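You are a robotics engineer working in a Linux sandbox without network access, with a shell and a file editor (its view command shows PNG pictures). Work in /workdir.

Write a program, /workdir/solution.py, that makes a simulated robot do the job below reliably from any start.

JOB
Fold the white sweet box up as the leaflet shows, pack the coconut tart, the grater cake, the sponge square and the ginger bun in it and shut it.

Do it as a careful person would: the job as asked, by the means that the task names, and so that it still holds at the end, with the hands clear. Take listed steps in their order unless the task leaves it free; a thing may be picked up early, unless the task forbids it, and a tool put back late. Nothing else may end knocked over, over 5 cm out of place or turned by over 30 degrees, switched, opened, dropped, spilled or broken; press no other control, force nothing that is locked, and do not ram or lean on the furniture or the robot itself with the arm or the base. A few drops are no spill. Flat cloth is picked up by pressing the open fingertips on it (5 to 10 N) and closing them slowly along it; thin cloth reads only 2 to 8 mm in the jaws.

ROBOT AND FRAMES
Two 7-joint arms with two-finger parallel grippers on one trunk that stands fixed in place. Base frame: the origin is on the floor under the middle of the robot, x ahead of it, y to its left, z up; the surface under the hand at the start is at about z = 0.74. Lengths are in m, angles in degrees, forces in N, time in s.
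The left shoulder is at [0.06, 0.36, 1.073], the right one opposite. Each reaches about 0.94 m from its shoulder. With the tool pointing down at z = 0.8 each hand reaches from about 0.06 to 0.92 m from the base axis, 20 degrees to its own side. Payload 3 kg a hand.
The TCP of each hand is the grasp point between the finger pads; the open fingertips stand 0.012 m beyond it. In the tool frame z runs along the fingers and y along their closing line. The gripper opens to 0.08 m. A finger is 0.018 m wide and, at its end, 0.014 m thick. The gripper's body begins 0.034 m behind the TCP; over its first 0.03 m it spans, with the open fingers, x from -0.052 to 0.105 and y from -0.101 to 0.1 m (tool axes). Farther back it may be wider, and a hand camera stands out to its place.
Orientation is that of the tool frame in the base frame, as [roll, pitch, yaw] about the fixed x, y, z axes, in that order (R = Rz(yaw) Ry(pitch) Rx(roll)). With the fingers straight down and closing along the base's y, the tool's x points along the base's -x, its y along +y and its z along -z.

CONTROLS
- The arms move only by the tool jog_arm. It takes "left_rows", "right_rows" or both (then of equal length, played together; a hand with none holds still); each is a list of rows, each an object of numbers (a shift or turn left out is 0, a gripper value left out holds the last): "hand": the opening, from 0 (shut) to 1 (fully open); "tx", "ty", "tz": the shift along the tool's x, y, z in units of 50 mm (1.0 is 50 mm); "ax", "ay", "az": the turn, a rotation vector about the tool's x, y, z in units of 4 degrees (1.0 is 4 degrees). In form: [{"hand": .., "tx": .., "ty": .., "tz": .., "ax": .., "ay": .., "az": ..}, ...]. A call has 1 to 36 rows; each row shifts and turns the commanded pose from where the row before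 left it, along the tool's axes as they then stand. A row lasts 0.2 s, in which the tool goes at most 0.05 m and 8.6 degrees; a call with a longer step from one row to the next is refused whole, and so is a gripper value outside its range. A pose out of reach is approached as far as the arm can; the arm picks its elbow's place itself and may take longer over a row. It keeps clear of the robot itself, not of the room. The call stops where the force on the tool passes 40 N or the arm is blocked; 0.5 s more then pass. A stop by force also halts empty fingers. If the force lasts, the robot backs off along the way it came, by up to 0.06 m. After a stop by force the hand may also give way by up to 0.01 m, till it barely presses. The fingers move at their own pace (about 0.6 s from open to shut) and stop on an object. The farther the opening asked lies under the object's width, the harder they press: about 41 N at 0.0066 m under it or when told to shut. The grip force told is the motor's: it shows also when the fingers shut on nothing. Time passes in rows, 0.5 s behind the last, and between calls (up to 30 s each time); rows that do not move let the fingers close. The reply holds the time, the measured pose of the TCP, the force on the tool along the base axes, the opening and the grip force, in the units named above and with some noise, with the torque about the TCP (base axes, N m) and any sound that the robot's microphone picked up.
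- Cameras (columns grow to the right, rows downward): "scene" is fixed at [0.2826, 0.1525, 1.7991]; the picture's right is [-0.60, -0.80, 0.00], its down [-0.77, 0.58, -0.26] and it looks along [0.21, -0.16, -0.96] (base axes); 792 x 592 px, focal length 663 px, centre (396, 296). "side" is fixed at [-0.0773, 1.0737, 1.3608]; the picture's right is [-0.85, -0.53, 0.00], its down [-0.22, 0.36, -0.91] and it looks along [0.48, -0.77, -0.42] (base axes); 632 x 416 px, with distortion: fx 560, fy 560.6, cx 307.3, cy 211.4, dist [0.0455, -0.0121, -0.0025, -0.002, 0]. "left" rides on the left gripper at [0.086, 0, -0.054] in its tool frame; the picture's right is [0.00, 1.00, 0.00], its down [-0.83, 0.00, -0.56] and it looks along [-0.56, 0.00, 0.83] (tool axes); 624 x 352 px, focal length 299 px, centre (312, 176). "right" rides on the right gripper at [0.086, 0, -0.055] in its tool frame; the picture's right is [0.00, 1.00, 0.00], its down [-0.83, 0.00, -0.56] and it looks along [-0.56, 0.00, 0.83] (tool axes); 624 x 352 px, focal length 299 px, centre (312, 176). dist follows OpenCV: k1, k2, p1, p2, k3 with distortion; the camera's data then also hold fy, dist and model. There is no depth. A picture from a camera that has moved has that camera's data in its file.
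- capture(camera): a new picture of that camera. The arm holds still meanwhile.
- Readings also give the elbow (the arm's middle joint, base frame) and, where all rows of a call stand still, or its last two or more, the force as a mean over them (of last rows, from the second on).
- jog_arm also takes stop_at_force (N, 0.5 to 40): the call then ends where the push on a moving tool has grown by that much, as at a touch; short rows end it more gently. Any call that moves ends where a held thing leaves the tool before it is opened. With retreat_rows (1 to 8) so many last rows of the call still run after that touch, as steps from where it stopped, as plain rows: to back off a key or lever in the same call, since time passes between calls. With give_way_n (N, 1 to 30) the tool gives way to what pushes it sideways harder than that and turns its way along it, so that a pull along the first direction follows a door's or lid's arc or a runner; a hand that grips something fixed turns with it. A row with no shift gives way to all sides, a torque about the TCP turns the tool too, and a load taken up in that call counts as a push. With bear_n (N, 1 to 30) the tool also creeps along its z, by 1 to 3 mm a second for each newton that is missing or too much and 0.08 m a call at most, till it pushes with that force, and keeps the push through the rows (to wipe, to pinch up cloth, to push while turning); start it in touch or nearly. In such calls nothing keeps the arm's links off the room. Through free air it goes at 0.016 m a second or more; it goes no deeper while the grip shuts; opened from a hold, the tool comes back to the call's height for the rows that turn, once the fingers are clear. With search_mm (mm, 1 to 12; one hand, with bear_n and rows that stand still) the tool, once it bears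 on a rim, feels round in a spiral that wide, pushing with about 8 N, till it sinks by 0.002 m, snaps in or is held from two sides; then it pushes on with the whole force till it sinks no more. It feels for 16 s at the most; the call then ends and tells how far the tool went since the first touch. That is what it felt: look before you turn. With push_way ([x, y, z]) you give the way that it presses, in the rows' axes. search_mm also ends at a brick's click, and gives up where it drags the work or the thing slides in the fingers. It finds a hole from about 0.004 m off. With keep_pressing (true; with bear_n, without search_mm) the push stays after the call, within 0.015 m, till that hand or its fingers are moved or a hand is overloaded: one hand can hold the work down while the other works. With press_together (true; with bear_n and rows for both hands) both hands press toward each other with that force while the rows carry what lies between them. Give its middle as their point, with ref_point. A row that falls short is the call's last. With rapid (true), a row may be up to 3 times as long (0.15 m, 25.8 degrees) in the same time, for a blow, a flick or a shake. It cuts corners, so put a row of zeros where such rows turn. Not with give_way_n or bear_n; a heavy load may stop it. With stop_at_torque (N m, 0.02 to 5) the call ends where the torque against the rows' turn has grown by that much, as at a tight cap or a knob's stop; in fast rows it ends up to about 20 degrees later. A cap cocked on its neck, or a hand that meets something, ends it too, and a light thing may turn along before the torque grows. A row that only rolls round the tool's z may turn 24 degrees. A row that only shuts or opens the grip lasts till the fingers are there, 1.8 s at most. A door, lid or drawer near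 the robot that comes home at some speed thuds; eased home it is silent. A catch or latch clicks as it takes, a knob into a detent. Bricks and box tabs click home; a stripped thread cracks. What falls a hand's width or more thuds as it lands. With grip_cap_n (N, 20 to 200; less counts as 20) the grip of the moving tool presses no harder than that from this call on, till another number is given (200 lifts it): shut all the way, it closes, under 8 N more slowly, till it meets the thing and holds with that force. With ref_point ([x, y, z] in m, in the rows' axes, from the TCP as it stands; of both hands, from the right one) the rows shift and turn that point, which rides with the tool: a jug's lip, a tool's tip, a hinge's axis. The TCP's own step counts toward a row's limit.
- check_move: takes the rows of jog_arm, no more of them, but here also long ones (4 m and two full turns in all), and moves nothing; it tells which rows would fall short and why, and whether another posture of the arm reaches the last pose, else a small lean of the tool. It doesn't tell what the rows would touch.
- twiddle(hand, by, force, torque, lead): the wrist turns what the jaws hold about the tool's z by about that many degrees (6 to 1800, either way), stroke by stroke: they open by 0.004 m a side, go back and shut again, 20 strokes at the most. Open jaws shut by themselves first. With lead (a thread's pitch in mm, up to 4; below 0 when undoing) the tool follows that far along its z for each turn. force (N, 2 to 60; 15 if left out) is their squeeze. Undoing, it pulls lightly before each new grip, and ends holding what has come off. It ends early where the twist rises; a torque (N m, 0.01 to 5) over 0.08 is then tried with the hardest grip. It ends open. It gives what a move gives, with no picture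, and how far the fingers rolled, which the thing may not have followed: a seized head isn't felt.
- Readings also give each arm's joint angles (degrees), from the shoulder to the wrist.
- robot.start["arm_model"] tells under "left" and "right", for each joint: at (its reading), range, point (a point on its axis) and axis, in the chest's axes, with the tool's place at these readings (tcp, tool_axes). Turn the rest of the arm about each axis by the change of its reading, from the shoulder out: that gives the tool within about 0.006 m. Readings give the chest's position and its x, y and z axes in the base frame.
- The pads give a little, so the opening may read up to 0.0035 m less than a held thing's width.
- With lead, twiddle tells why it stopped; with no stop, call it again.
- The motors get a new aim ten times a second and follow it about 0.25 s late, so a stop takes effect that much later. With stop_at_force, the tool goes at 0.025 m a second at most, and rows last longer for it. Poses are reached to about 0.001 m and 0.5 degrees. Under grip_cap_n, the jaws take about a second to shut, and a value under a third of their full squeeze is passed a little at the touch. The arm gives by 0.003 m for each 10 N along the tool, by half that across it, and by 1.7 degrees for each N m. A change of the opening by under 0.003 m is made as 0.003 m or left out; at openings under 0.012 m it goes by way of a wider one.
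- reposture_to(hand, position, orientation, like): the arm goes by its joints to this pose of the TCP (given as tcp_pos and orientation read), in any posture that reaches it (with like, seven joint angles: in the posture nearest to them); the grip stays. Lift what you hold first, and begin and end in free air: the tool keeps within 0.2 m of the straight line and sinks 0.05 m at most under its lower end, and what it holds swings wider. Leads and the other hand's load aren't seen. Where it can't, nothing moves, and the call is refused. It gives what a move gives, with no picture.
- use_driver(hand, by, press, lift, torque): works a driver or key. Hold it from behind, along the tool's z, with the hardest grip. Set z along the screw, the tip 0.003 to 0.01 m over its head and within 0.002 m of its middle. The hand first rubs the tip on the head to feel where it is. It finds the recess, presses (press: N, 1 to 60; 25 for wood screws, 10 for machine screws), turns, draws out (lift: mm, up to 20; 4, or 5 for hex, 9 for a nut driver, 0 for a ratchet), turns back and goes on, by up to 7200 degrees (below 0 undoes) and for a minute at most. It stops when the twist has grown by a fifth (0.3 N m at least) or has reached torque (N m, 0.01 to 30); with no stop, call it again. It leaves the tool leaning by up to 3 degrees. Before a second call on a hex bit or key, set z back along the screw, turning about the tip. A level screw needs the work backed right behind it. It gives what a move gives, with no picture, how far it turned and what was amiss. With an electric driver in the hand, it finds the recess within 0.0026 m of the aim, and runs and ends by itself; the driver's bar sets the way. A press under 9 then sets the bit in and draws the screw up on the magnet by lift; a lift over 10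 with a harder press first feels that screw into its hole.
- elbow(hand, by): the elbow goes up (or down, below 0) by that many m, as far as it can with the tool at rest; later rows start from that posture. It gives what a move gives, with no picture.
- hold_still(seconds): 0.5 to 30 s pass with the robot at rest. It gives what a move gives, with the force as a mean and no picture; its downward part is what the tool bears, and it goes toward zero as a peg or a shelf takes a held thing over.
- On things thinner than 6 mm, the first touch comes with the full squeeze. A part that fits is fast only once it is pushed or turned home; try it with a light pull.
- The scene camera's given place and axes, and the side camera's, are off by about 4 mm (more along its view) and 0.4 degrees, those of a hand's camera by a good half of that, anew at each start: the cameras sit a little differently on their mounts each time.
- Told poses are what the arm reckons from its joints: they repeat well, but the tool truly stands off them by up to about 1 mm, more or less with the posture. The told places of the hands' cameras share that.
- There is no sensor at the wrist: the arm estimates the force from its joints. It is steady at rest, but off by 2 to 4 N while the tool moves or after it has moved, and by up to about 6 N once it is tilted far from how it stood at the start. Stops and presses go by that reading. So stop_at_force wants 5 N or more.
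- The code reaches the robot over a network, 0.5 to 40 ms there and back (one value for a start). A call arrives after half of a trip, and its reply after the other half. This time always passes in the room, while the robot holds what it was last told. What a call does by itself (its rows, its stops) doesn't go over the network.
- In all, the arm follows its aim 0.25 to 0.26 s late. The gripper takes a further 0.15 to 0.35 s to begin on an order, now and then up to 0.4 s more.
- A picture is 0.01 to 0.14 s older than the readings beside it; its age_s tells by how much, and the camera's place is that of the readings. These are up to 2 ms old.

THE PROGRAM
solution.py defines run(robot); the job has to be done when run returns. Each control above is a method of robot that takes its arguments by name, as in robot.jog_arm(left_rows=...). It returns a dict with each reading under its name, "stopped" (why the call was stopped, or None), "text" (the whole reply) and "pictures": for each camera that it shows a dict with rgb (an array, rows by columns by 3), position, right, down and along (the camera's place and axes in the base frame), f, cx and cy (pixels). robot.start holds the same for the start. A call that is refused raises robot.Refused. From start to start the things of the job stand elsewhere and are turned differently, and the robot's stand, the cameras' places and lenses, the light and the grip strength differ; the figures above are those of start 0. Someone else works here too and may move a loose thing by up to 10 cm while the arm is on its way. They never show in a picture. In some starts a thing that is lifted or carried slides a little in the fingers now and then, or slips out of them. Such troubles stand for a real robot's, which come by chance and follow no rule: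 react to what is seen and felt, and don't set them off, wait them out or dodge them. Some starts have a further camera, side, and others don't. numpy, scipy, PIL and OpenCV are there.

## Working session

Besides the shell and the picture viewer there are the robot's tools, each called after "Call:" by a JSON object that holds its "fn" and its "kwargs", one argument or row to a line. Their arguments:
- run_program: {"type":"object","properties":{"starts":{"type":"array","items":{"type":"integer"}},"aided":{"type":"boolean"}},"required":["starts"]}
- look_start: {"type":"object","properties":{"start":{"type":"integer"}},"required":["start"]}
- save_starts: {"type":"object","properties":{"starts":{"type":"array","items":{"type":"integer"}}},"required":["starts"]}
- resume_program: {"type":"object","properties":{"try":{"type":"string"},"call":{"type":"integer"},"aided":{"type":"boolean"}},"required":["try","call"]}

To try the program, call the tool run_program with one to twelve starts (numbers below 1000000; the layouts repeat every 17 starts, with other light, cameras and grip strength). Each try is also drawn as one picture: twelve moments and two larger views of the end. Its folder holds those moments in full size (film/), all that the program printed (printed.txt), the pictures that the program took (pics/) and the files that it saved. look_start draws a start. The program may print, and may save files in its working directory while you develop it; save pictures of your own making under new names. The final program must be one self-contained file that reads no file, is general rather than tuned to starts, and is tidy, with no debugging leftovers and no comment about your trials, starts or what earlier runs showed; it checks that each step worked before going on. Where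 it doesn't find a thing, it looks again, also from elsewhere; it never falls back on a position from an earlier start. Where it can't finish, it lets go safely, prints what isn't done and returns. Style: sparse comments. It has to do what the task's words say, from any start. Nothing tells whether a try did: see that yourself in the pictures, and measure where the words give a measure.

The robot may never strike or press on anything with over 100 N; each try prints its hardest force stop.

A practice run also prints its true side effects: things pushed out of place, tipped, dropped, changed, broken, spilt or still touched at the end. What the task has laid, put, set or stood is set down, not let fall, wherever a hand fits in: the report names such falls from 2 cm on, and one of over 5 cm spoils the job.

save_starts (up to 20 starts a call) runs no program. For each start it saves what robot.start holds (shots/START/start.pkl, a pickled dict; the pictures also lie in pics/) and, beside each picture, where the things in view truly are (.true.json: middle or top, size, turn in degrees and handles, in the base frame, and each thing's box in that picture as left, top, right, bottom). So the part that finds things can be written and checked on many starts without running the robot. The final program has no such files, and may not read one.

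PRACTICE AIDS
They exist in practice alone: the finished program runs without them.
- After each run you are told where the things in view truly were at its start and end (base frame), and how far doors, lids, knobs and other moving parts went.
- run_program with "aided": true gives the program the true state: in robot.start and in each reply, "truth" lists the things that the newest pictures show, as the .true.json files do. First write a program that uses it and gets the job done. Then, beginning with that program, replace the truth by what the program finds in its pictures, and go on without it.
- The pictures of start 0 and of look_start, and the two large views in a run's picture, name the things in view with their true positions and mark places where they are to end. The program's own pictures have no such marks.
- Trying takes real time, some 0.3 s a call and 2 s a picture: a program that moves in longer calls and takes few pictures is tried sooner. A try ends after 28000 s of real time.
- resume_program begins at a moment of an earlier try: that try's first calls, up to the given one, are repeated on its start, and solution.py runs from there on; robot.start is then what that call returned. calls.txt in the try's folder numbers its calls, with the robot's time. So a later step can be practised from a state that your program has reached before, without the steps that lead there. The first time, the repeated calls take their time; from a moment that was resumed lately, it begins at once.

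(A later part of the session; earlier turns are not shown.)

Call:
{"fn": "run_program", "kwargs": {
  "starts": [0,7,8,10],
  "aided": true
}}

```text
start 0: the program ran to its end; ended at 430 s after 310 calls; force stops 0; side effects: sweet box front is still touched; sweet box inner is still touched; picture: runs/093_start0/film.png
truly, at the start (base frame, m): white sweet box middle [0.533, 0.143, 0.741], turned 5.0 degrees; coconut tart middle [0.629, -0.336, 0.762], turned 9.0 degrees; white sweet box inside top [0.533, 0.145, 0.743], turned 5.0 degrees; grater cake middle [0.616, -0.255, 0.762], turned 13.0 degrees; sponge square middle [0.604, -0.174, 0.762], turned 4.0 degrees; ginger bun middle [0.591, -0.093, 0.762], turned 9.0 degrees; white sweet box back wall middle [0.525, 0.254, 0.741], turned to -0.0 degrees (shut 90.0, open 0.0); white sweet box right side middle [0.639, 0.152, 0.741], turned to 0.0 degrees (shut 90.0, open 0.0); white sweet box left side middle [0.428, 0.135, 0.741], turned to -0.0 degrees (shut 90.0, open 0.0); white sweet box right back ear middle [0.63, 0.262, 0.741], turned to 0.0 degrees (shut 90.0, open 0.0); cooling board middle [0.61, -0.214, 0.746], turned 9.0 degrees; white sweet box left back ear middle [0.419, 0.245, 0.741], turned to 0.0 degrees (shut 90.0, open 0.0); white sweet box front wall middle [0.542, 0.032, 0.741], turned to -0.0 degrees (shut 90.0, open 0.0); white sweet box wall top middle [0.544, 0.005, 0.741], turned to -0.0 degrees (shut 90.0, open 0.0); white sweet box right front ear middle [0.648, 0.04, 0.741], turned to -0.0 degrees (shut 90.0, open 0.0); white sweet box lid middle [0.516, 0.36, 0.741], turned to 0.0 degrees (shut 90.0, open 0.0)
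truly, at the end (base frame, m): white sweet box middle [0.564, 0.222, 0.808], turned 3.0 degrees; coconut tart middle [0.629, -0.336, 0.762], turned 9.0 degrees; white sweet box inside top [0.564, 0.224, 0.809], turned 3.0 degrees; grater cake middle [0.616, -0.255, 0.762], turned 13.0 degrees; sponge square middle [0.604, -0.174, 0.762], turned 4.0 degrees; ginger bun middle [0.591, -0.093, 0.762], turned 9.0 degrees; white sweet box inner wall middle [0.567, 0.163, 0.856], turned to 78.3 degrees (shut 90.0, open 0.0); white sweet box front wall middle [0.568, 0.142, 0.853], turned to 86.4 degrees (shut 90.0, open 0.0); white sweet box wall top middle [0.567, 0.15, 0.877], turned to 68.1 degrees (shut 90.0, open 0.0); white sweet box left front ear middle [0.515, 0.144, 0.852], turned to 89.4 degrees (shut 90.0, open 0.0); white sweet box right front ear middle [0.62, 0.15, 0.852], turned to 89.4 degrees (shut 90.0, open 0.0); white sweet box back wall middle [0.559, 0.33, 0.782], turned to 1.8 degrees (shut 90.0, open 0.0); white sweet box right back ear middle [0.614, 0.312, 0.811], turned to 87.5 degrees (shut 90.0, open 0.0); white sweet box left back ear middle [0.506, 0.307, 0.811], turned to 87.8 degrees (shut 90.0, open 0.0); white sweet box lid middle [0.554, 0.434, 0.763], turned to 2.2 degrees (shut 90.0, open 0.0); white sweet box left side middle [0.482, 0.224, 0.832], turned to 89.7 degrees (shut 90.0, open 0.0)
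truly, parts that move: white sweet box back wall turns from 90 (shut) to 0 (open) degrees: -0 at the start, -1 to 4 on the way, 1.8 at the end; white sweet box right side turns from 90 (shut) to 0 (open) degrees: 0 at the start, 0 to 149.3 on the way, 89.7 at the end; white sweet box left side turns from 90 (shut) to 0 (open) degrees: -0 at the start, -0.1 to 152.1 on the way, 89.7 at the end; white sweet box right back ear turns from 90 (shut) to 0 (open) degrees: 0 at the start, -30.3 to 154.8 on the way, 87.5 at the end; white sweet box left back ear turns from 90 (shut) to 0 (open) degrees: 0 at the start, -40.5 to 155.1 on the way, 87.8 at the end; white sweet box front wall turns from 90 (shut) to 0 (open) degrees: -0 at the start, -0.2 to 90.3 on the way, 86.4 at the end; white sweet box wall top turns from 90 (shut) to 0 (open) degrees: -0 at the start, -0.1 to 97.7 on the way, 68.1 at the end; white sweet box right front ear turns from 90 (shut) to 0 (open) degrees: -0 at the start, -29.9 to 107.5 on the way, 89.4 at the end
fold_front: the box does not look as it should
Not done: fold_front, click_tabs, fold_lid_parts, bend_lid, pack coconut tart, pack grater cake, pack sponge square, pack ginger bun, fold_lid_in, shut_lid

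start 7: the program ran to its end; ended at 848 s after 610 calls; force stops 0; side effects: none; picture: runs/093_start7/film.png
truly, at the start (base frame, m): white sweet box middle [0.593, 0.156, 0.741], turned 24.0 degrees; coconut tart middle [0.559, -0.189, 0.762], turned -154.0 degrees; white sweet box inside top [0.592, 0.157, 0.743], turned 24.0 degrees; grater cake middle [0.594, -0.263, 0.762], turned -150.0 degrees; sponge square middle [0.63, -0.337, 0.762], turned -159.0 degrees; ginger bun middle [0.665, -0.411, 0.762], turned -154.0 degrees; cooling board middle [0.612, -0.3, 0.746], turned -154.0 degrees; white sweet box front wall middle [0.637, 0.054, 0.741], turned to -0.0 degrees (shut 90.0, open 0.0); white sweet box wall top middle [0.648, 0.028, 0.741], turned to -0.0 degrees (shut 90.0, open 0.0); white sweet box right side middle [0.69, 0.198, 0.741], turned to 0.0 degrees (shut 90.0, open 0.0); leaflet middle [0.87, 0.169, 0.873], turned -83.0 degrees; white sweet box right front ear middle [0.735, 0.095, 0.741], turned to -0.0 degrees (shut 90.0, open 0.0); white sweet box inner wall middle [0.659, 0.003, 0.741], turned to 0.0 degrees (shut 90.0, open 0.0); white sweet box left side middle [0.496, 0.113, 0.741], turned to 0.0 degrees (shut 90.0, open 0.0); white sweet box left front ear middle [0.541, 0.01, 0.741], turned to -0.0 degrees (shut 90.0, open 0.0); white sweet box back wall middle [0.548, 0.258, 0.741], turned to -0.0 degrees (shut 90.0, open 0.0)
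truly, at the end (base frame, m): white sweet box middle [0.562, 0.194, 0.741], turned 1.0 degrees; coconut tart middle [0.598, 0.233, 0.753], turned -56.0 degrees; white sweet box inside top [0.562, 0.196, 0.743], turned 1.0 degrees; grater cake middle [0.527, 0.23, 0.753], turned -45.0 degrees; sponge square middle [0.598, 0.163, 0.753], turned -44.0 degrees; ginger bun middle [0.527, 0.161, 0.753], turned -55.0 degrees; white sweet box wall top middle [0.563, 0.111, 0.791], turned to 83.4 degrees (shut 90.0, open 0.0); white sweet box left front ear middle [0.51, 0.11, 0.766], turned to 89.6 degrees (shut 90.0, open 0.0); white sweet box left lid wing middle [0.484, 0.195, 0.769], turned to 87.8 degrees (shut 90.0, open 0.0); white sweet box left side middle [0.48, 0.193, 0.766], turned to 89.3 degrees (shut 90.0, open 0.0); white sweet box lid middle [0.562, 0.199, 0.788], turned to 91.0 degrees (shut 90.0, open 0.0); white sweet box lid flap middle [0.563, 0.122, 0.767], turned to 100.1 degrees (shut 90.0, open 0.0); white sweet box inner wall middle [0.563, 0.115, 0.767], turned to 95.7 degrees (shut 90.0, open 0.0); white sweet box front wall middle [0.563, 0.107, 0.766], turned to 89.4 degrees (shut 90.0, open 0.0); white sweet box right front ear middle [0.615, 0.111, 0.766], turned to 89.6 degrees (shut 90.0, open 0.0); white sweet box left back ear middle [0.507, 0.277, 0.766], turned to 90.0 degrees (shut 90.0, open 0.0)
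truly, parts that move: white sweet box front wall turns from 90 (shut) to 0 (open) degrees: -0 at the start, -0.2 to 90.5 on the way, 89.4 at the end; white sweet box wall top turns from 90 (shut) to 0 (open) degrees: -0 at the start, -0.1 to 97.7 on the way, 83.4 at the end; white sweet box right side turns from 90 (shut) to 0 (open) degrees: 0 at the start, -0.1 to 149.4 on the way, 89.3 at the end; white sweet box right front ear turns from 90 (shut) to 0 (open) degrees: -0 at the start, -30.4 to 108 on the way, 89.6 at the end; white sweet box inner wall turns from 90 (shut) to 0 (open) degrees: 0 at the start, 0 to 105 on the way, 95.7 at the end; white sweet box left side turns from 90 (shut) to 0 (open) degrees: 0 at the start, -0.1 to 150.8 on the way, 89.3 at the end; white sweet box left front ear turns from 90 (shut) to 0 (open) degrees: -0 at the start, -35.8 to 107.5 on the way, 89.6 at the end; white sweet box back wall turns from 90 (shut) to 0 (open) degrees: -0 at the start, -1.2 to 90.5 on the way, 90.5 at the end
shut_lid: the lid rests at 98 degrees
Not done: shut_lid

start 8: the program ran to its end; ended at 128 s after 93 calls; force stops 0; side effects: sweet box is still touched; sweet box left side is still touched; picture: runs/093_start8/film.png
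truly, at the start (base frame, m): white sweet box middle [0.594, 0.172, 0.741], turned 26.0 degrees; coconut tart middle [0.608, -0.134, 0.762], turned -78.0 degrees; white sweet box inside top [0.594, 0.174, 0.743], turned 26.0 degrees; grater cake middle [0.688, -0.117, 0.762], turned -74.0 degrees; sponge square middle [0.768, -0.1, 0.762], turned -83.0 degrees; ginger bun middle [0.848, -0.082, 0.762], turned -78.0 degrees; white sweet box right back ear middle [0.641, 0.318, 0.741], turned to 0.0 degrees (shut 90.0, open 0.0); white sweet box back wall middle [0.545, 0.272, 0.741], turned to -0.0 degrees (shut 90.0, open 0.0); white sweet box right lid wing middle [0.583, 0.412, 0.741], turned to 0.0 degrees (shut 90.0, open 0.0); white sweet box lid middle [0.498, 0.367, 0.741], turned to 0.0 degrees (shut 90.0, open 0.0); white sweet box right side middle [0.69, 0.219, 0.741], turned to -0.0 degrees (shut 90.0, open 0.0); white sweet box left back ear middle [0.45, 0.225, 0.741], turned to 0.0 degrees (shut 90.0, open 0.0); cooling board middle [0.728, -0.108, 0.746], turned -78.0 degrees; white sweet box left lid wing middle [0.411, 0.328, 0.741], turned to 0.0 degrees (shut 90.0, open 0.0); white sweet box left side middle [0.499, 0.125, 0.741], turned to 0.0 degrees (shut 90.0, open 0.0); white sweet box lid flap middle [0.454, 0.458, 0.741], turned to 0.0 degrees (shut 90.0, open 0.0)
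truly, at the end (base frame, m): white sweet box middle [0.564, 0.162, 0.741], turned 27.0 degrees; coconut tart middle [0.608, -0.134, 0.762], turned -78.0 degrees; white sweet box inside top [0.563, 0.163, 0.743], turned 27.0 degrees; grater cake middle [0.688, -0.117, 0.762], turned -74.0 degrees; sponge square middle [0.768, -0.1, 0.762], turned -83.0 degrees; ginger bun middle [0.848, -0.082, 0.762], turned -78.0 degrees; white sweet box left side middle [0.469, 0.114, 0.742], turned to 0.2 degrees (shut 90.0, open 0.0); white sweet box front wall middle [0.614, 0.062, 0.742], turned to 0.0 degrees (shut 90.0, open 0.0); white sweet box right side middle [0.659, 0.209, 0.742], turned to 0.4 degrees (shut 90.0, open 0.0); white sweet box left front ear middle [0.519, 0.014, 0.742], turned to 0.0 degrees (shut 90.0, open 0.0); white sweet box wall top middle [0.626, 0.037, 0.742], turned to -0.0 degrees (shut 90.0, open 0.0); white sweet box right back ear middle [0.609, 0.308, 0.742], turned to 0.0 degrees (shut 90.0, open 0.0); white sweet box inner wall middle [0.638, 0.013, 0.742], turned to -0.0 degrees (shut 90.0, open 0.0); white sweet box right front ear middle [0.709, 0.109, 0.742], turned to 0.0 degrees (shut 90.0, open 0.0); white sweet box back wall middle [0.514, 0.261, 0.741], turned to 0.0 degrees (shut 90.0, open 0.0); white sweet box left back ear middle [0.42, 0.214, 0.742], turned to 0.0 degrees (shut 90.0, open 0.0)
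truly, parts that move: white sweet box right back ear turns from 90 (shut) to 0 (open) degrees: 0 at the start, 0 to 0 on the way, 0 at the end; white sweet box back wall turns from 90 (shut) to 0 (open) degrees: -0 at the start, -0 to -0 on the way, 0 at the end; white sweet box right lid wing turns from 90 (shut) to 0 (open) degrees: 0 at the start, 0 to 0 on the way, 0 at the end; white sweet box lid turns from 90 (shut) to 0 (open) degrees: 0 at the start, 0 to 0 on the way, 0 at the end; white sweet box right side turns from 90 (shut) to 0 (open) degrees: -0 at the start, -0 to 0.6 on the way, 0.4 at the end; white sweet box left back ear turns from 90 (shut) to 0 (open) degrees: 0 at the start, 0 to 0 on the way, 0 at the end; white sweet box left lid wing turns from 90 (shut) to 0 (open) degrees: 0 at the start, 0 to 0 on the way, 0 at the end; white sweet box left side turns from 90 (shut) to 0 (open) degrees: 0 at the start, 0 to 0.2 on the way, 0.2 at the end
fold_side: the far side slips off the pad
Not done: fold_side 1, fold_side -1, fold_back_corners, fold_front, click_tabs, fold_lid_parts, bend_lid, pack coconut tart, pack grater cake, pack sponge square, pack ginger bun, fold_lid_in, shut_lid

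start 10: the program ran to its end; ended at 426 s after 312 calls; force stops 0; side effects: sweet box front is still touched; sweet box inner is still touched; picture: runs/093_start10/film.png
truly, at the start (base frame, m): white sweet box middle [0.635, 0.219, 0.741], turned 5.0 degrees; coconut tart middle [0.633, -0.254, 0.762], turned -23.0 degrees; white sweet box inside top [0.635, 0.22, 0.743], turned 5.0 degrees; grater cake middle [0.665, -0.178, 0.762], turned -19.0 degrees; sponge square middle [0.698, -0.103, 0.762], turned -28.0 degrees; ginger bun middle [0.73, -0.027, 0.762], turned -23.0 degrees; white sweet box left side middle [0.529, 0.209, 0.741], turned to 0.0 degrees (shut 90.0, open 0.0); white sweet box left back ear middle [0.52, 0.32, 0.741], turned to 0.0 degrees (shut 90.0, open 0.0); white sweet box back wall middle [0.625, 0.329, 0.741], turned to -0.0 degrees (shut 90.0, open 0.0); white sweet box left front ear middle [0.539, 0.097, 0.741], turned to -0.0 degrees (shut 90.0, open 0.0); white sweet box front wall middle [0.645, 0.108, 0.741], turned to -0.0 degrees (shut 90.0, open 0.0); white sweet box right side middle [0.741, 0.228, 0.741], turned to 0.0 degrees (shut 90.0, open 0.0); white sweet box left lid wing middle [0.52, 0.43, 0.741], turned to 0.0 degrees (shut 90.0, open 0.0); white sweet box wall top middle [0.647, 0.08, 0.741], turned to -0.0 degrees (shut 90.0, open 0.0); white sweet box right back ear middle [0.731, 0.338, 0.741], turned to 0.0 degrees (shut 90.0, open 0.0); white sweet box lid middle [0.616, 0.435, 0.741], turned to 0.0 degrees (shut 90.0, open 0.0)
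truly, at the end (base frame, m): white sweet box middle [0.566, 0.205, 0.741], turned 2.0 degrees; coconut tart middle [0.633, -0.254, 0.762], turned -23.0 degrees; white sweet box inside top [0.566, 0.207, 0.743], turned 2.0 degrees; grater cake middle [0.665, -0.178, 0.762], turned -19.0 degrees; sponge square middle [0.698, -0.103, 0.762], turned -28.0 degrees; ginger bun middle [0.73, -0.027, 0.762], turned -23.0 degrees; white sweet box wall top middle [0.569, 0.122, 0.79], turned to 96.6 degrees (shut 90.0, open 0.0); white sweet box front wall middle [0.569, 0.118, 0.766], turned to 89.8 degrees (shut 90.0, open 0.0); white sweet box inner wall middle [0.569, 0.134, 0.767], turned to 61.1 degrees (shut 90.0, open 0.0); white sweet box left front ear middle [0.517, 0.119, 0.766], turned to 89.6 degrees (shut 90.0, open 0.0); white sweet box right front ear middle [0.621, 0.124, 0.766], turned to 89.6 degrees (shut 90.0, open 0.0); white sweet box back wall middle [0.561, 0.316, 0.741], turned to 0.0 degrees (shut 90.0, open 0.0); white sweet box left back ear middle [0.508, 0.287, 0.766], turned to 88.1 degrees (shut 90.0, open 0.0); white sweet box right back ear middle [0.616, 0.291, 0.766], turned to 88.3 degrees (shut 90.0, open 0.0); white sweet box left side middle [0.484, 0.202, 0.766], turned to 90.0 degrees (shut 90.0, open 0.0); white sweet box lid middle [0.557, 0.422, 0.742], turned to -0.0 degrees (shut 90.0, open 0.0)
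truly, parts that move: white sweet box left side turns from 90 (shut) to 0 (open) degrees: 0 at the start, -0.1 to 151.4 on the way, 90 at the end; white sweet box left back ear turns from 90 (shut) to 0 (open) degrees: 0 at the start, -38.2 to 154.7 on the way, 88.1 at the end; white sweet box back wall turns from 90 (shut) to 0 (open) degrees: -0 at the start, -1 to 4 on the way, 0 at the end; white sweet box left front ear turns from 90 (shut) to 0 (open) degrees: -0 at the start, -37.7 to 108.5 on the way, 89.6 at the end; white sweet box front wall turns from 90 (shut) to 0 (open) degrees: -0 at the start, -0.2 to 90 on the way, 89.8 at the end; white sweet box right side turns from 90 (shut) to 0 (open) degrees: 0 at the start, 0 to 149.1 on the way, 90 at the end; white sweet box left lid wing turns from 90 (shut) to 0 (open) degrees: 0 at the start, 0 to 1.4 on the way, 1.2 at the end; white sweet box wall top turns from 90 (shut) to 0 (open) degrees: -0 at the start, -0.1 to 97.8 on the way, 96.6 at the end
fold_front: the card is not in the jaws
Not done: fold_front, click_tabs, fold_lid_parts, bend_lid, pack coconut tart, pack grater cake, pack sponge square, pack ginger bun, fold_lid_in, shut_lid
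```

```bash
cd /workdir && for k in 0 10 7; do echo "### $k"; grep " over " runs/093_start$k/log.txt | cut -c1-130; sed -n '/front up/,/== fold_lid/p' runs/093_start$k/log.txt | cut -c1-200 | sed -E 's/(RB|LB)\??=8. ?//g'; done; echo "### 8"; tail -22 runs/093_start8/log.txt | cut -c1-160
```

```text
### 0
168 over l[60. 11. 34.] e[2.2 0.4 9. ] w0.0/31 RS=149 LS=61 RB=-30 RF=-30 box[-0.7  2.9  1. ] 0 t0
179 over l[-57.  10.  32.] e[1.3 0.1 7.3] w0.0/32 RS=86 LS=152 RB=-11 LB=-40 RF=-11 LF=-40 box[3.2 1.5 1. ] -1 t0
272 front up r[ -0. -80. 101.] e[ 0.5 -1.8  0.4] w2.2/41 RS?=86 LS?=86 FW=73 WT=32 RF=83 LF=83 IW=6 box[0.8 1.5 2. ] -0 t0
278 look rl d1 sh0.91 [564. 237.   2.] err[ 0.2 -1.8 -0.4] FW=38(38)~1.8 WT=26(26)~4.6 0.6s
278 plan r 180 room 59
281 look rl d1 sh0.94 [564. 238.   3.] err[ 0.5 -1.2 -0.3]  0.3s
285 roll r[   1. -183.   85.] e[ 0.7  0.4 -0.1] w51.9/0 RS?=70 LS?=86 FW=38 WT=29 RF=63 LF=64 IW=6 box[-0.4  1.3  1. ] 0 t0
287 roll r[   0. -145.   94.] e[ 0.4 -0.1  0.1] w51.9/0 RS?=70 LS?=86 FW=57 WT=38 RF=75 LF=75 IW=9 box[-0.4  1.3  1. ] 0 t0
289 roll r[   0. -115.   88.] e[0.4 0.7 1.6] w51.9/0 RS?=70 LS?=86 FW=70 WT=54 RF=82 LF=81 IW=14 box[-0.4  1.3  1. ] 0 t0
291 roll r[  0. -95.  76.] e[0.4 2.3 4.6] w52.1/0 RS?=70 LS?=86 FW=83 WT=62 RF=102 LF=102 IW=18 box[-0.4  1.3  1. ] 0 t0
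293 roll r[  0. -88.  63.] e[0.1 1.5 2.8] w51.9/0 RS?=70 LS=88 FW=88 WT=81 RF=93 LF=93 IW=18 box[-0.4  1.3  1. ] 0 t0
295 roll r[  1. -88.  55.] e[0.6 1.6 4.8] w51.9/0 RS?=70 LS=90 FW=89 WT=98 RF=90 LF=90 IW=19 box[-0.4  1.3  1. ] 0 t0
297 roll r[  0. -93.  47.] e[0.4 3.2 4.4] w52.6/2 RS?=70 LS=90 FW=89 WT=98 RF=90 LF=90 IW=45 box[-0.4  1.3  1. ] -1 t0
298 hooked r[ -0. -85.  45.] e[-0.4  1.5  2.2] w39.6/0 RS?=70 LS=90 FW=88 WT=97 RF=90 LF=90 IW=46 box[-0.5  0.3  1. ] -1 t0
299 hooked r[ -0. -80.  45.] e[-0.3  1.7  2.1] w29.9/1 RS?=70 LS=90 FW=88 WT=96 RF=90 LF=90 IW=46 box[-0.5  0.3  1. ] -1 t0
300 hooked r[ -0. -78.  46.] e[-0.3  1.7  2.8] w22.4/2 RS?=70 LS=90 FW=88 WT=97 RF=90 LF=90 IW=48 box[-0.5  0.3  1. ] -1 t0
305 pinched r[  1. -83.  29.] e[0.6 0.4 2.8] w9.0/38 RS=90 LS?=90 FW=90 WT=71 RF=90 LF=90 IW=109 box[-1.4  0.3  2. ] 0 t0
310 LOOK FAILED sh0.48 [564. 238.   3.] err[ 0.5 15.8 -0.3] WT=80(68) IW=100(78)
310 TROUBLE the box does not look as it should
310 halt l[ -2. 134.  81.] e[-0.3 -0.2 -0.3] w69.5/0 r[ -0. -83. 118.] e[-0.2  0.1 -0.3] w29.3/1 BW=2 RS?=90 LS=90 FW=86 WT=68 RF=89 LID=2 LF=89 IW=78 box[ -1.2 -15.7  68. ] 0 t14
END t=429 pics 89
### 10
168 over l[60. 10. 33.] e[ 2.4 -0.1  8.7] w0.0/25 LS=61 RS=149 RB=-30 RF=-29 box[-0.1  1.5  1. ] 0 t0
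179 over l[-57.  10.  32.] e[1.3 0.1 7.3] w0.0/25 LS=151 LB=-38 LF=-38 RS=85 RB=-11 RF=-11 box[3.5 1.5 1. ] -1 t0
281 front up r[ -0. -79. 101.] e[-0.2 -1.2  0.7] w2.1/34 LS?=86 LF=84 FW=75 RS?=86 WT=30 RF=83 IW=6 box[0.5 0.9 2. ] -0 t0
287 look rl d0 sh0.92 [564. 203.   2.] err[-0.5 -0.7 -0. ] FW=38(39)~1.9 WT=26(25)~4.8 0.5s
287 plan r 0 room 59
290 look rl d1 sh0.93 [565. 203.   2.] err[-0.  -0.6  0.1]  0.3s
294 roll r[   0. -145.   95.] e[ 0.1 -0.   0.7] w52.0/0 LS?=86 LF=75 FW=57 RS?=86 WT=38 RF=75 IW=10 box[0.  0.6 1. ] -0 t0
296 roll r[   0. -116.   89.] e[0.2 0.5 2.3] w52.0/0 LS?=86 LF=82 FW=70 RS?=86 WT=53 RF=82 IW=15 box[0.  0.6 1. ] -0 t0
298 roll r[  0. -95.  77.] e[0.1 2.5 4.8] w52.3/1 LS?=86 LF=102 FW=84 RS?=86 WT=60 RF=102 IW=19 box[0.  0.6 1. ] -0 t0
300 roll r[ -0. -88.  64.] e[-0.   1.6  4.2] w52.3/0 LS=87 LF=94 FW=89 RS?=86 WT=76 RF=94 IW=20 box[0.  0.6 1. ] -0 t0
302 roll r[  0. -87.  54.] e[0.4 2.1 3.7] w52.3/0 LS=90 LF=90 FW=89 RS?=86 WT=97 RF=90 IW=21 box[0.  0.6 1. ] -0 t0
304 roll r[  0. -92.  47.] e[0.2 4.  4.3] w52.8/2 LS=90 LF=90 FW=89 RS?=86 WT=98 RF=90 IW=42 box[0.  0.6 1. ] -0 t0
305 hooked r[ -0. -85.  46.] e[-0.4  1.7  2.5] w40.0/1 LS=90 LF=90 FW=89 RS?=86 WT=97 RF=90 IW=44 box[-0.  -0.4  1. ] -0 t0
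306 hooked r[ -0. -81.  45.] e[-0.4  1.3  2.4] w30.2/0 LS=90 LF=90 FW=88 RS?=86 WT=97 RF=90 IW=45 box[-0.  -0.4  1. ] -0 t0
307 hooked r[ -0. -78.  45.] e[-0.2  1.5  2.4] w21.3/6 LS=90 LF=90 FW=88 RS?=86 WT=97 RF=90 IW=49 box[-0.  -0.4  1. ] -0 t0
312 pinched r[  2. -79.  45.] e[ 1.5  5.  18.6] w15.9/34 LS=90 LF=90 FW=90 RS?=90 WT=97 RF=90 IW=61 box[1.1 1.6 1. ] -0 t0
312 TROUBLE the card is not in the jaws
312 halt l[ -2. 135.  81.] e[-0.6  0.  -0.2] w69.7/0 r[  2. -79.  45.] e[ 1.5  5.  18.6] w15.9/34 LS=90 LF=90 FW=90 RS?=90 WT=97 RF=90 IW=61 box[1.1 1.6 1. ] -0 t0
END t=426 pics 88
### 7
168 over l[61. 10. 33.] e[ 2.7 -0.1  9.2] w0.0/29 RS=149 RF=-30 LS=60 RB=-31 box[-0.2  1.2  1. ] 0 t0
179 over l[-57.  10.  32.] e[ 1.5 -0.1  7.4] w0.0/29 RS=86 RF=-12 LS=151 LF=-36 LB=-36 RB=-12 box[3.9 0.6 1. ] -1 t0
272 front up r[ -2. -81. 100.] e[ 0.2 -1.7  2.9] w2.1/37 FW=71 WT=34 RS?=86 RF=82 IW=7 LS?=85 LF=82 box[-0.6  1.6  2. ] 0 t0
278 look rl d1 sh0.91 [561. 202.   3.] err[-0.9 -1.3 -0.3] FW=36(37)~2.1 WT=26(25)~4.9 0.7s
278 plan r 0 room 59
281 look rl d1 sh0.95 [561. 202.   3.] err[-0.5 -0.9 -0.1]  0.3s
285 roll r[   0. -184.   85.] e[ 0.5 -0.3  0.6] w51.9/0 FW=37 WT=28 RS?=86 RF=63 IW=7 LS?=85 LF=62 box[ 0.5 -0.1  2. ] 0 t0
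287 roll r[  -0. -147.   95.] e[ 0.1 -1.   1. ] w51.9/0 FW=57 WT=36 RS?=86 RF=75 IW=9 LS?=85 LF=75 box[ 0.5 -0.1  2. ] 0 t0
289 roll r[  -0. -116.   89.] e[-0.3  0.2  2.6] w51.9/0 FW=69 WT=54 RS?=86 RF=81 IW=15 LS?=85 LF=81 box[ 0.5 -0.1  1. ] 0 t0
291 roll r[ -0. -96.  77.] e[-0.4  2.2  5.6] w52.3/1 FW=83 WT=61 RS?=86 RF=102 IW=18 LS?=85 LF=102 box[ 0.5 -0.1  1. ] 0 t0
293 roll r[ -1. -87.  65.] e[-0.7  2.7  5.1] w52.3/1 FW=89 WT=77 RS?=86 RF=94 IW=19 LS=87 LF=94 box[ 0.5 -0.1  1. ] 0 t0
295 roll r[ -0. -88.  55.] e[-0.4  1.6  4.9] w51.9/0 FW=88 WT=98 RS?=86 RF=90 IW=21 LS=90 LF=90 box[ 0.5 -0.1  1. ] 0 t0
297 roll r[ -0. -93.  48.] e[-0.3  3.4  5.1] w52.4/1 FW=88 WT=98 RS?=86 RF=90 IW=45 LS=90 LF=90 box[ 0.5 -0.1  1. ] 0 t0
298 hooked r[ -1. -85.  45.] e[-0.9  2.2  2.4] w40.6/1 FW=88 WT=97 RS?=86 RF=90 IW=42 LS=90 LF=90 box[ 0.4 -2.1  1. ] 0 t0
299 hooked r[ -1. -81.  45.] e[-1.   1.5  2.3] w29.8/1 FW=88 WT=97 RS?=86 RF=90 IW=44 LS=90 LF=90 box[ 0.4 -2.1  2. ] 0 t0
300 hooked r[ -1. -79.  46.] e[-1.   1.1  2.6] w23.1/5 FW=88 WT=97 RS?=86 RF=90 IW=47 LS=90 LF=90 box[ 0.4 -2.1  1. ] 0 t0
305 pinched r[  0. -83.  30.] e[0.4 0.6 3.6] w9.1/38 FW=90 WT=75 RS=89 RF=90 IW=105 LS?=90 LF=90 box[ 0.5 -0.1  2. ] 0 t0
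310 look rs d1 sh0.94 [562. 201.   3.] err[ 0.7 -1.1 -0.3]  0.4s
310 == click_tabs t=419
310 plan r 0 room 95
313 look rs d1 sh0.95 [561. 201.   3.] err[ 0.4 -0.7 -0.4]  0.4s
316 jog_arm TEXT ['heard: click, click'] STOP None
317 top r[  1. -82.  65.] e[0.4 1.2 6.5] w0.0/29 FW=90 WT=82 RS=89 RF=90 IW=97 LS?=89 LF=90 box[0.7 0.7 1. ] 0 t0
319 == fold_lid_parts t=429
### 8
45 nudged l[110.  65.  12.] e[ 0.7 -0.   0.4] w76.1/1  box[-29.7   2.8   2. ] -1 t0
48 look ls d4 sh0.96 [567. 161.  25.] err[ 0.7 -0.5 -0.1]  0.4s
48 plan r (-45, -45, 225, 25, 180) room 29
51 look rs d1 sh0.96 [567. 160.  25.] err[ 0.6 -1.1 -0. ]  0.4s
54 hold r[-48. -48.  17.] e[0.4 0.3 8.4] w70.0/0  box[-0.1  1.2  1. ] 0 t0
54 plan l 0 room 28
57 look lr d0 sh0.94 [567. 160.  25.] err[ 0.7 -0.8 -0.1]  0.3s
60 squeeze l[98. 27. 14.] e[4.4 1.8 1.6] w62.3/5  box[-1.2  1.5  1. ] 0 t0
62 stroke l[81. 25. 49.] e[-0.   0.1  0.6] w59.9/0  box[-0.8  2.4  1. ] 1 t0
66 look lr d2 sh0.94 [566. 160.  26.] err[ 1.2 -1.8  0.2] RS=0(0)~0.8 0.6s
69 squeeze l[98. 27. 14.] e[4.3 1.7 2. ] w62.5/5  box[-1.2  2.5  1. ] 0 t0
71 stroke l[81. 25. 49.] e[-0.2  0.3  0.6] w59.9/0  box[-0.3  2.1  1. ] 0 t0
75 look lr d1 sh0.94 [566. 160.  26.] err[ 0.5 -1.7  0. ] RS=0(0)~0.8 0.6s
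78 squeeze l[98. 26. 15.] e[4.6 1.3 2. ] w62.3/5  box[-0.6  2.2  1. ] 0 t0
80 stroke l[81. 25. 49.] e[0.  0.2 0.4] w59.9/0  box[-0.6  2.2  1. ] 0 t0
84 look lr d1 sh0.94 [565. 160.  26.] err[ 1.5 -1.8  0.1] RS=0(0)~0.8 0.5s
87 squeeze l[98. 27. 15.] e[4.6 1.6 2.3] w62.3/5  box[-0.5  2.2  1. ] 1 t0
89 stroke l[81. 26. 49.] e[-0.2  0.5  0.8] w59.9/0  box[-0.5  2.2  1. ] 1 t0
93 look lr d1 sh0.94 [565. 160.  27.] err[ 0.8 -1.7 -0.2] RS=0(0)~0.8 0.6s
93 TROUBLE the far side slips off the pad
93 halt l[106.  24.  80.] e[-0.3  0.3  1. ] w59.9/0 r[-48. -48.  17.] e[1.1 0.3 8.5] w70.0/0  box[0.  1.9 1. ] 0 t0
END t=128 pics 31
```

```bash
cd /workdir; ls; ls src; wc -l src/*.py; cat mk.sh; cat res.sh
```

```text
dev
lg.sh
mk.sh
pics
res.sh
runs
shots
solution.py
src
src_v1
start0
sum.sh
a_core.py
b_box.py
c_sight.py
cal.py
cal2.py
chain.py
d_steps.py
dbg.py
e_run.py
ed.py
off.py
plan_pic.py
sim.py
sv.py
t_all.py
t_survey.py
t_x.py
vl.py
world.pkl
   452 src/a_core.py
    83 src/b_box.py
   375 src/c_sight.py
    38 src/cal.py
    46 src/cal2.py
    51 src/chain.py
   971 src/d_steps.py
    79 src/dbg.py
     4 src/e_run.py
     6 src/ed.py
    49 src/off.py
    15 src/plan_pic.py
    37 src/sim.py
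    10 src/sv.py
    15 src/t_all.py
     9 src/t_survey.py
    11 src/t_x.py
    14 src/vl.py
  2265 total
#!/bin/sh
cd /workdir/src; if [ "$1" = final ]; then cat a_core.py b_box.py c_sight.py d_steps.py e_run.py; else cat a_core.py b_box.py c_sight.py d_steps.py dbg.py $1.py; fi > ../solution.py
#!/bin/sh
# res.sh rundir n [tries]: build a test program that goes on from state<n>.pkl
cd /workdir; ./mk.sh t_all
python - "$@" <<'PY'
import sys,base64
d,n=sys.argv[1:3]; t=sys.argv[3] if len(sys.argv)>3 else 1
open('/workdir/solution.py','a').write(f"\nTRIES={t}\nRESUME=({n},{base64.b64encode(open(f'{d}/state{n}.pkl','rb').read())!r})\n")
PY
```

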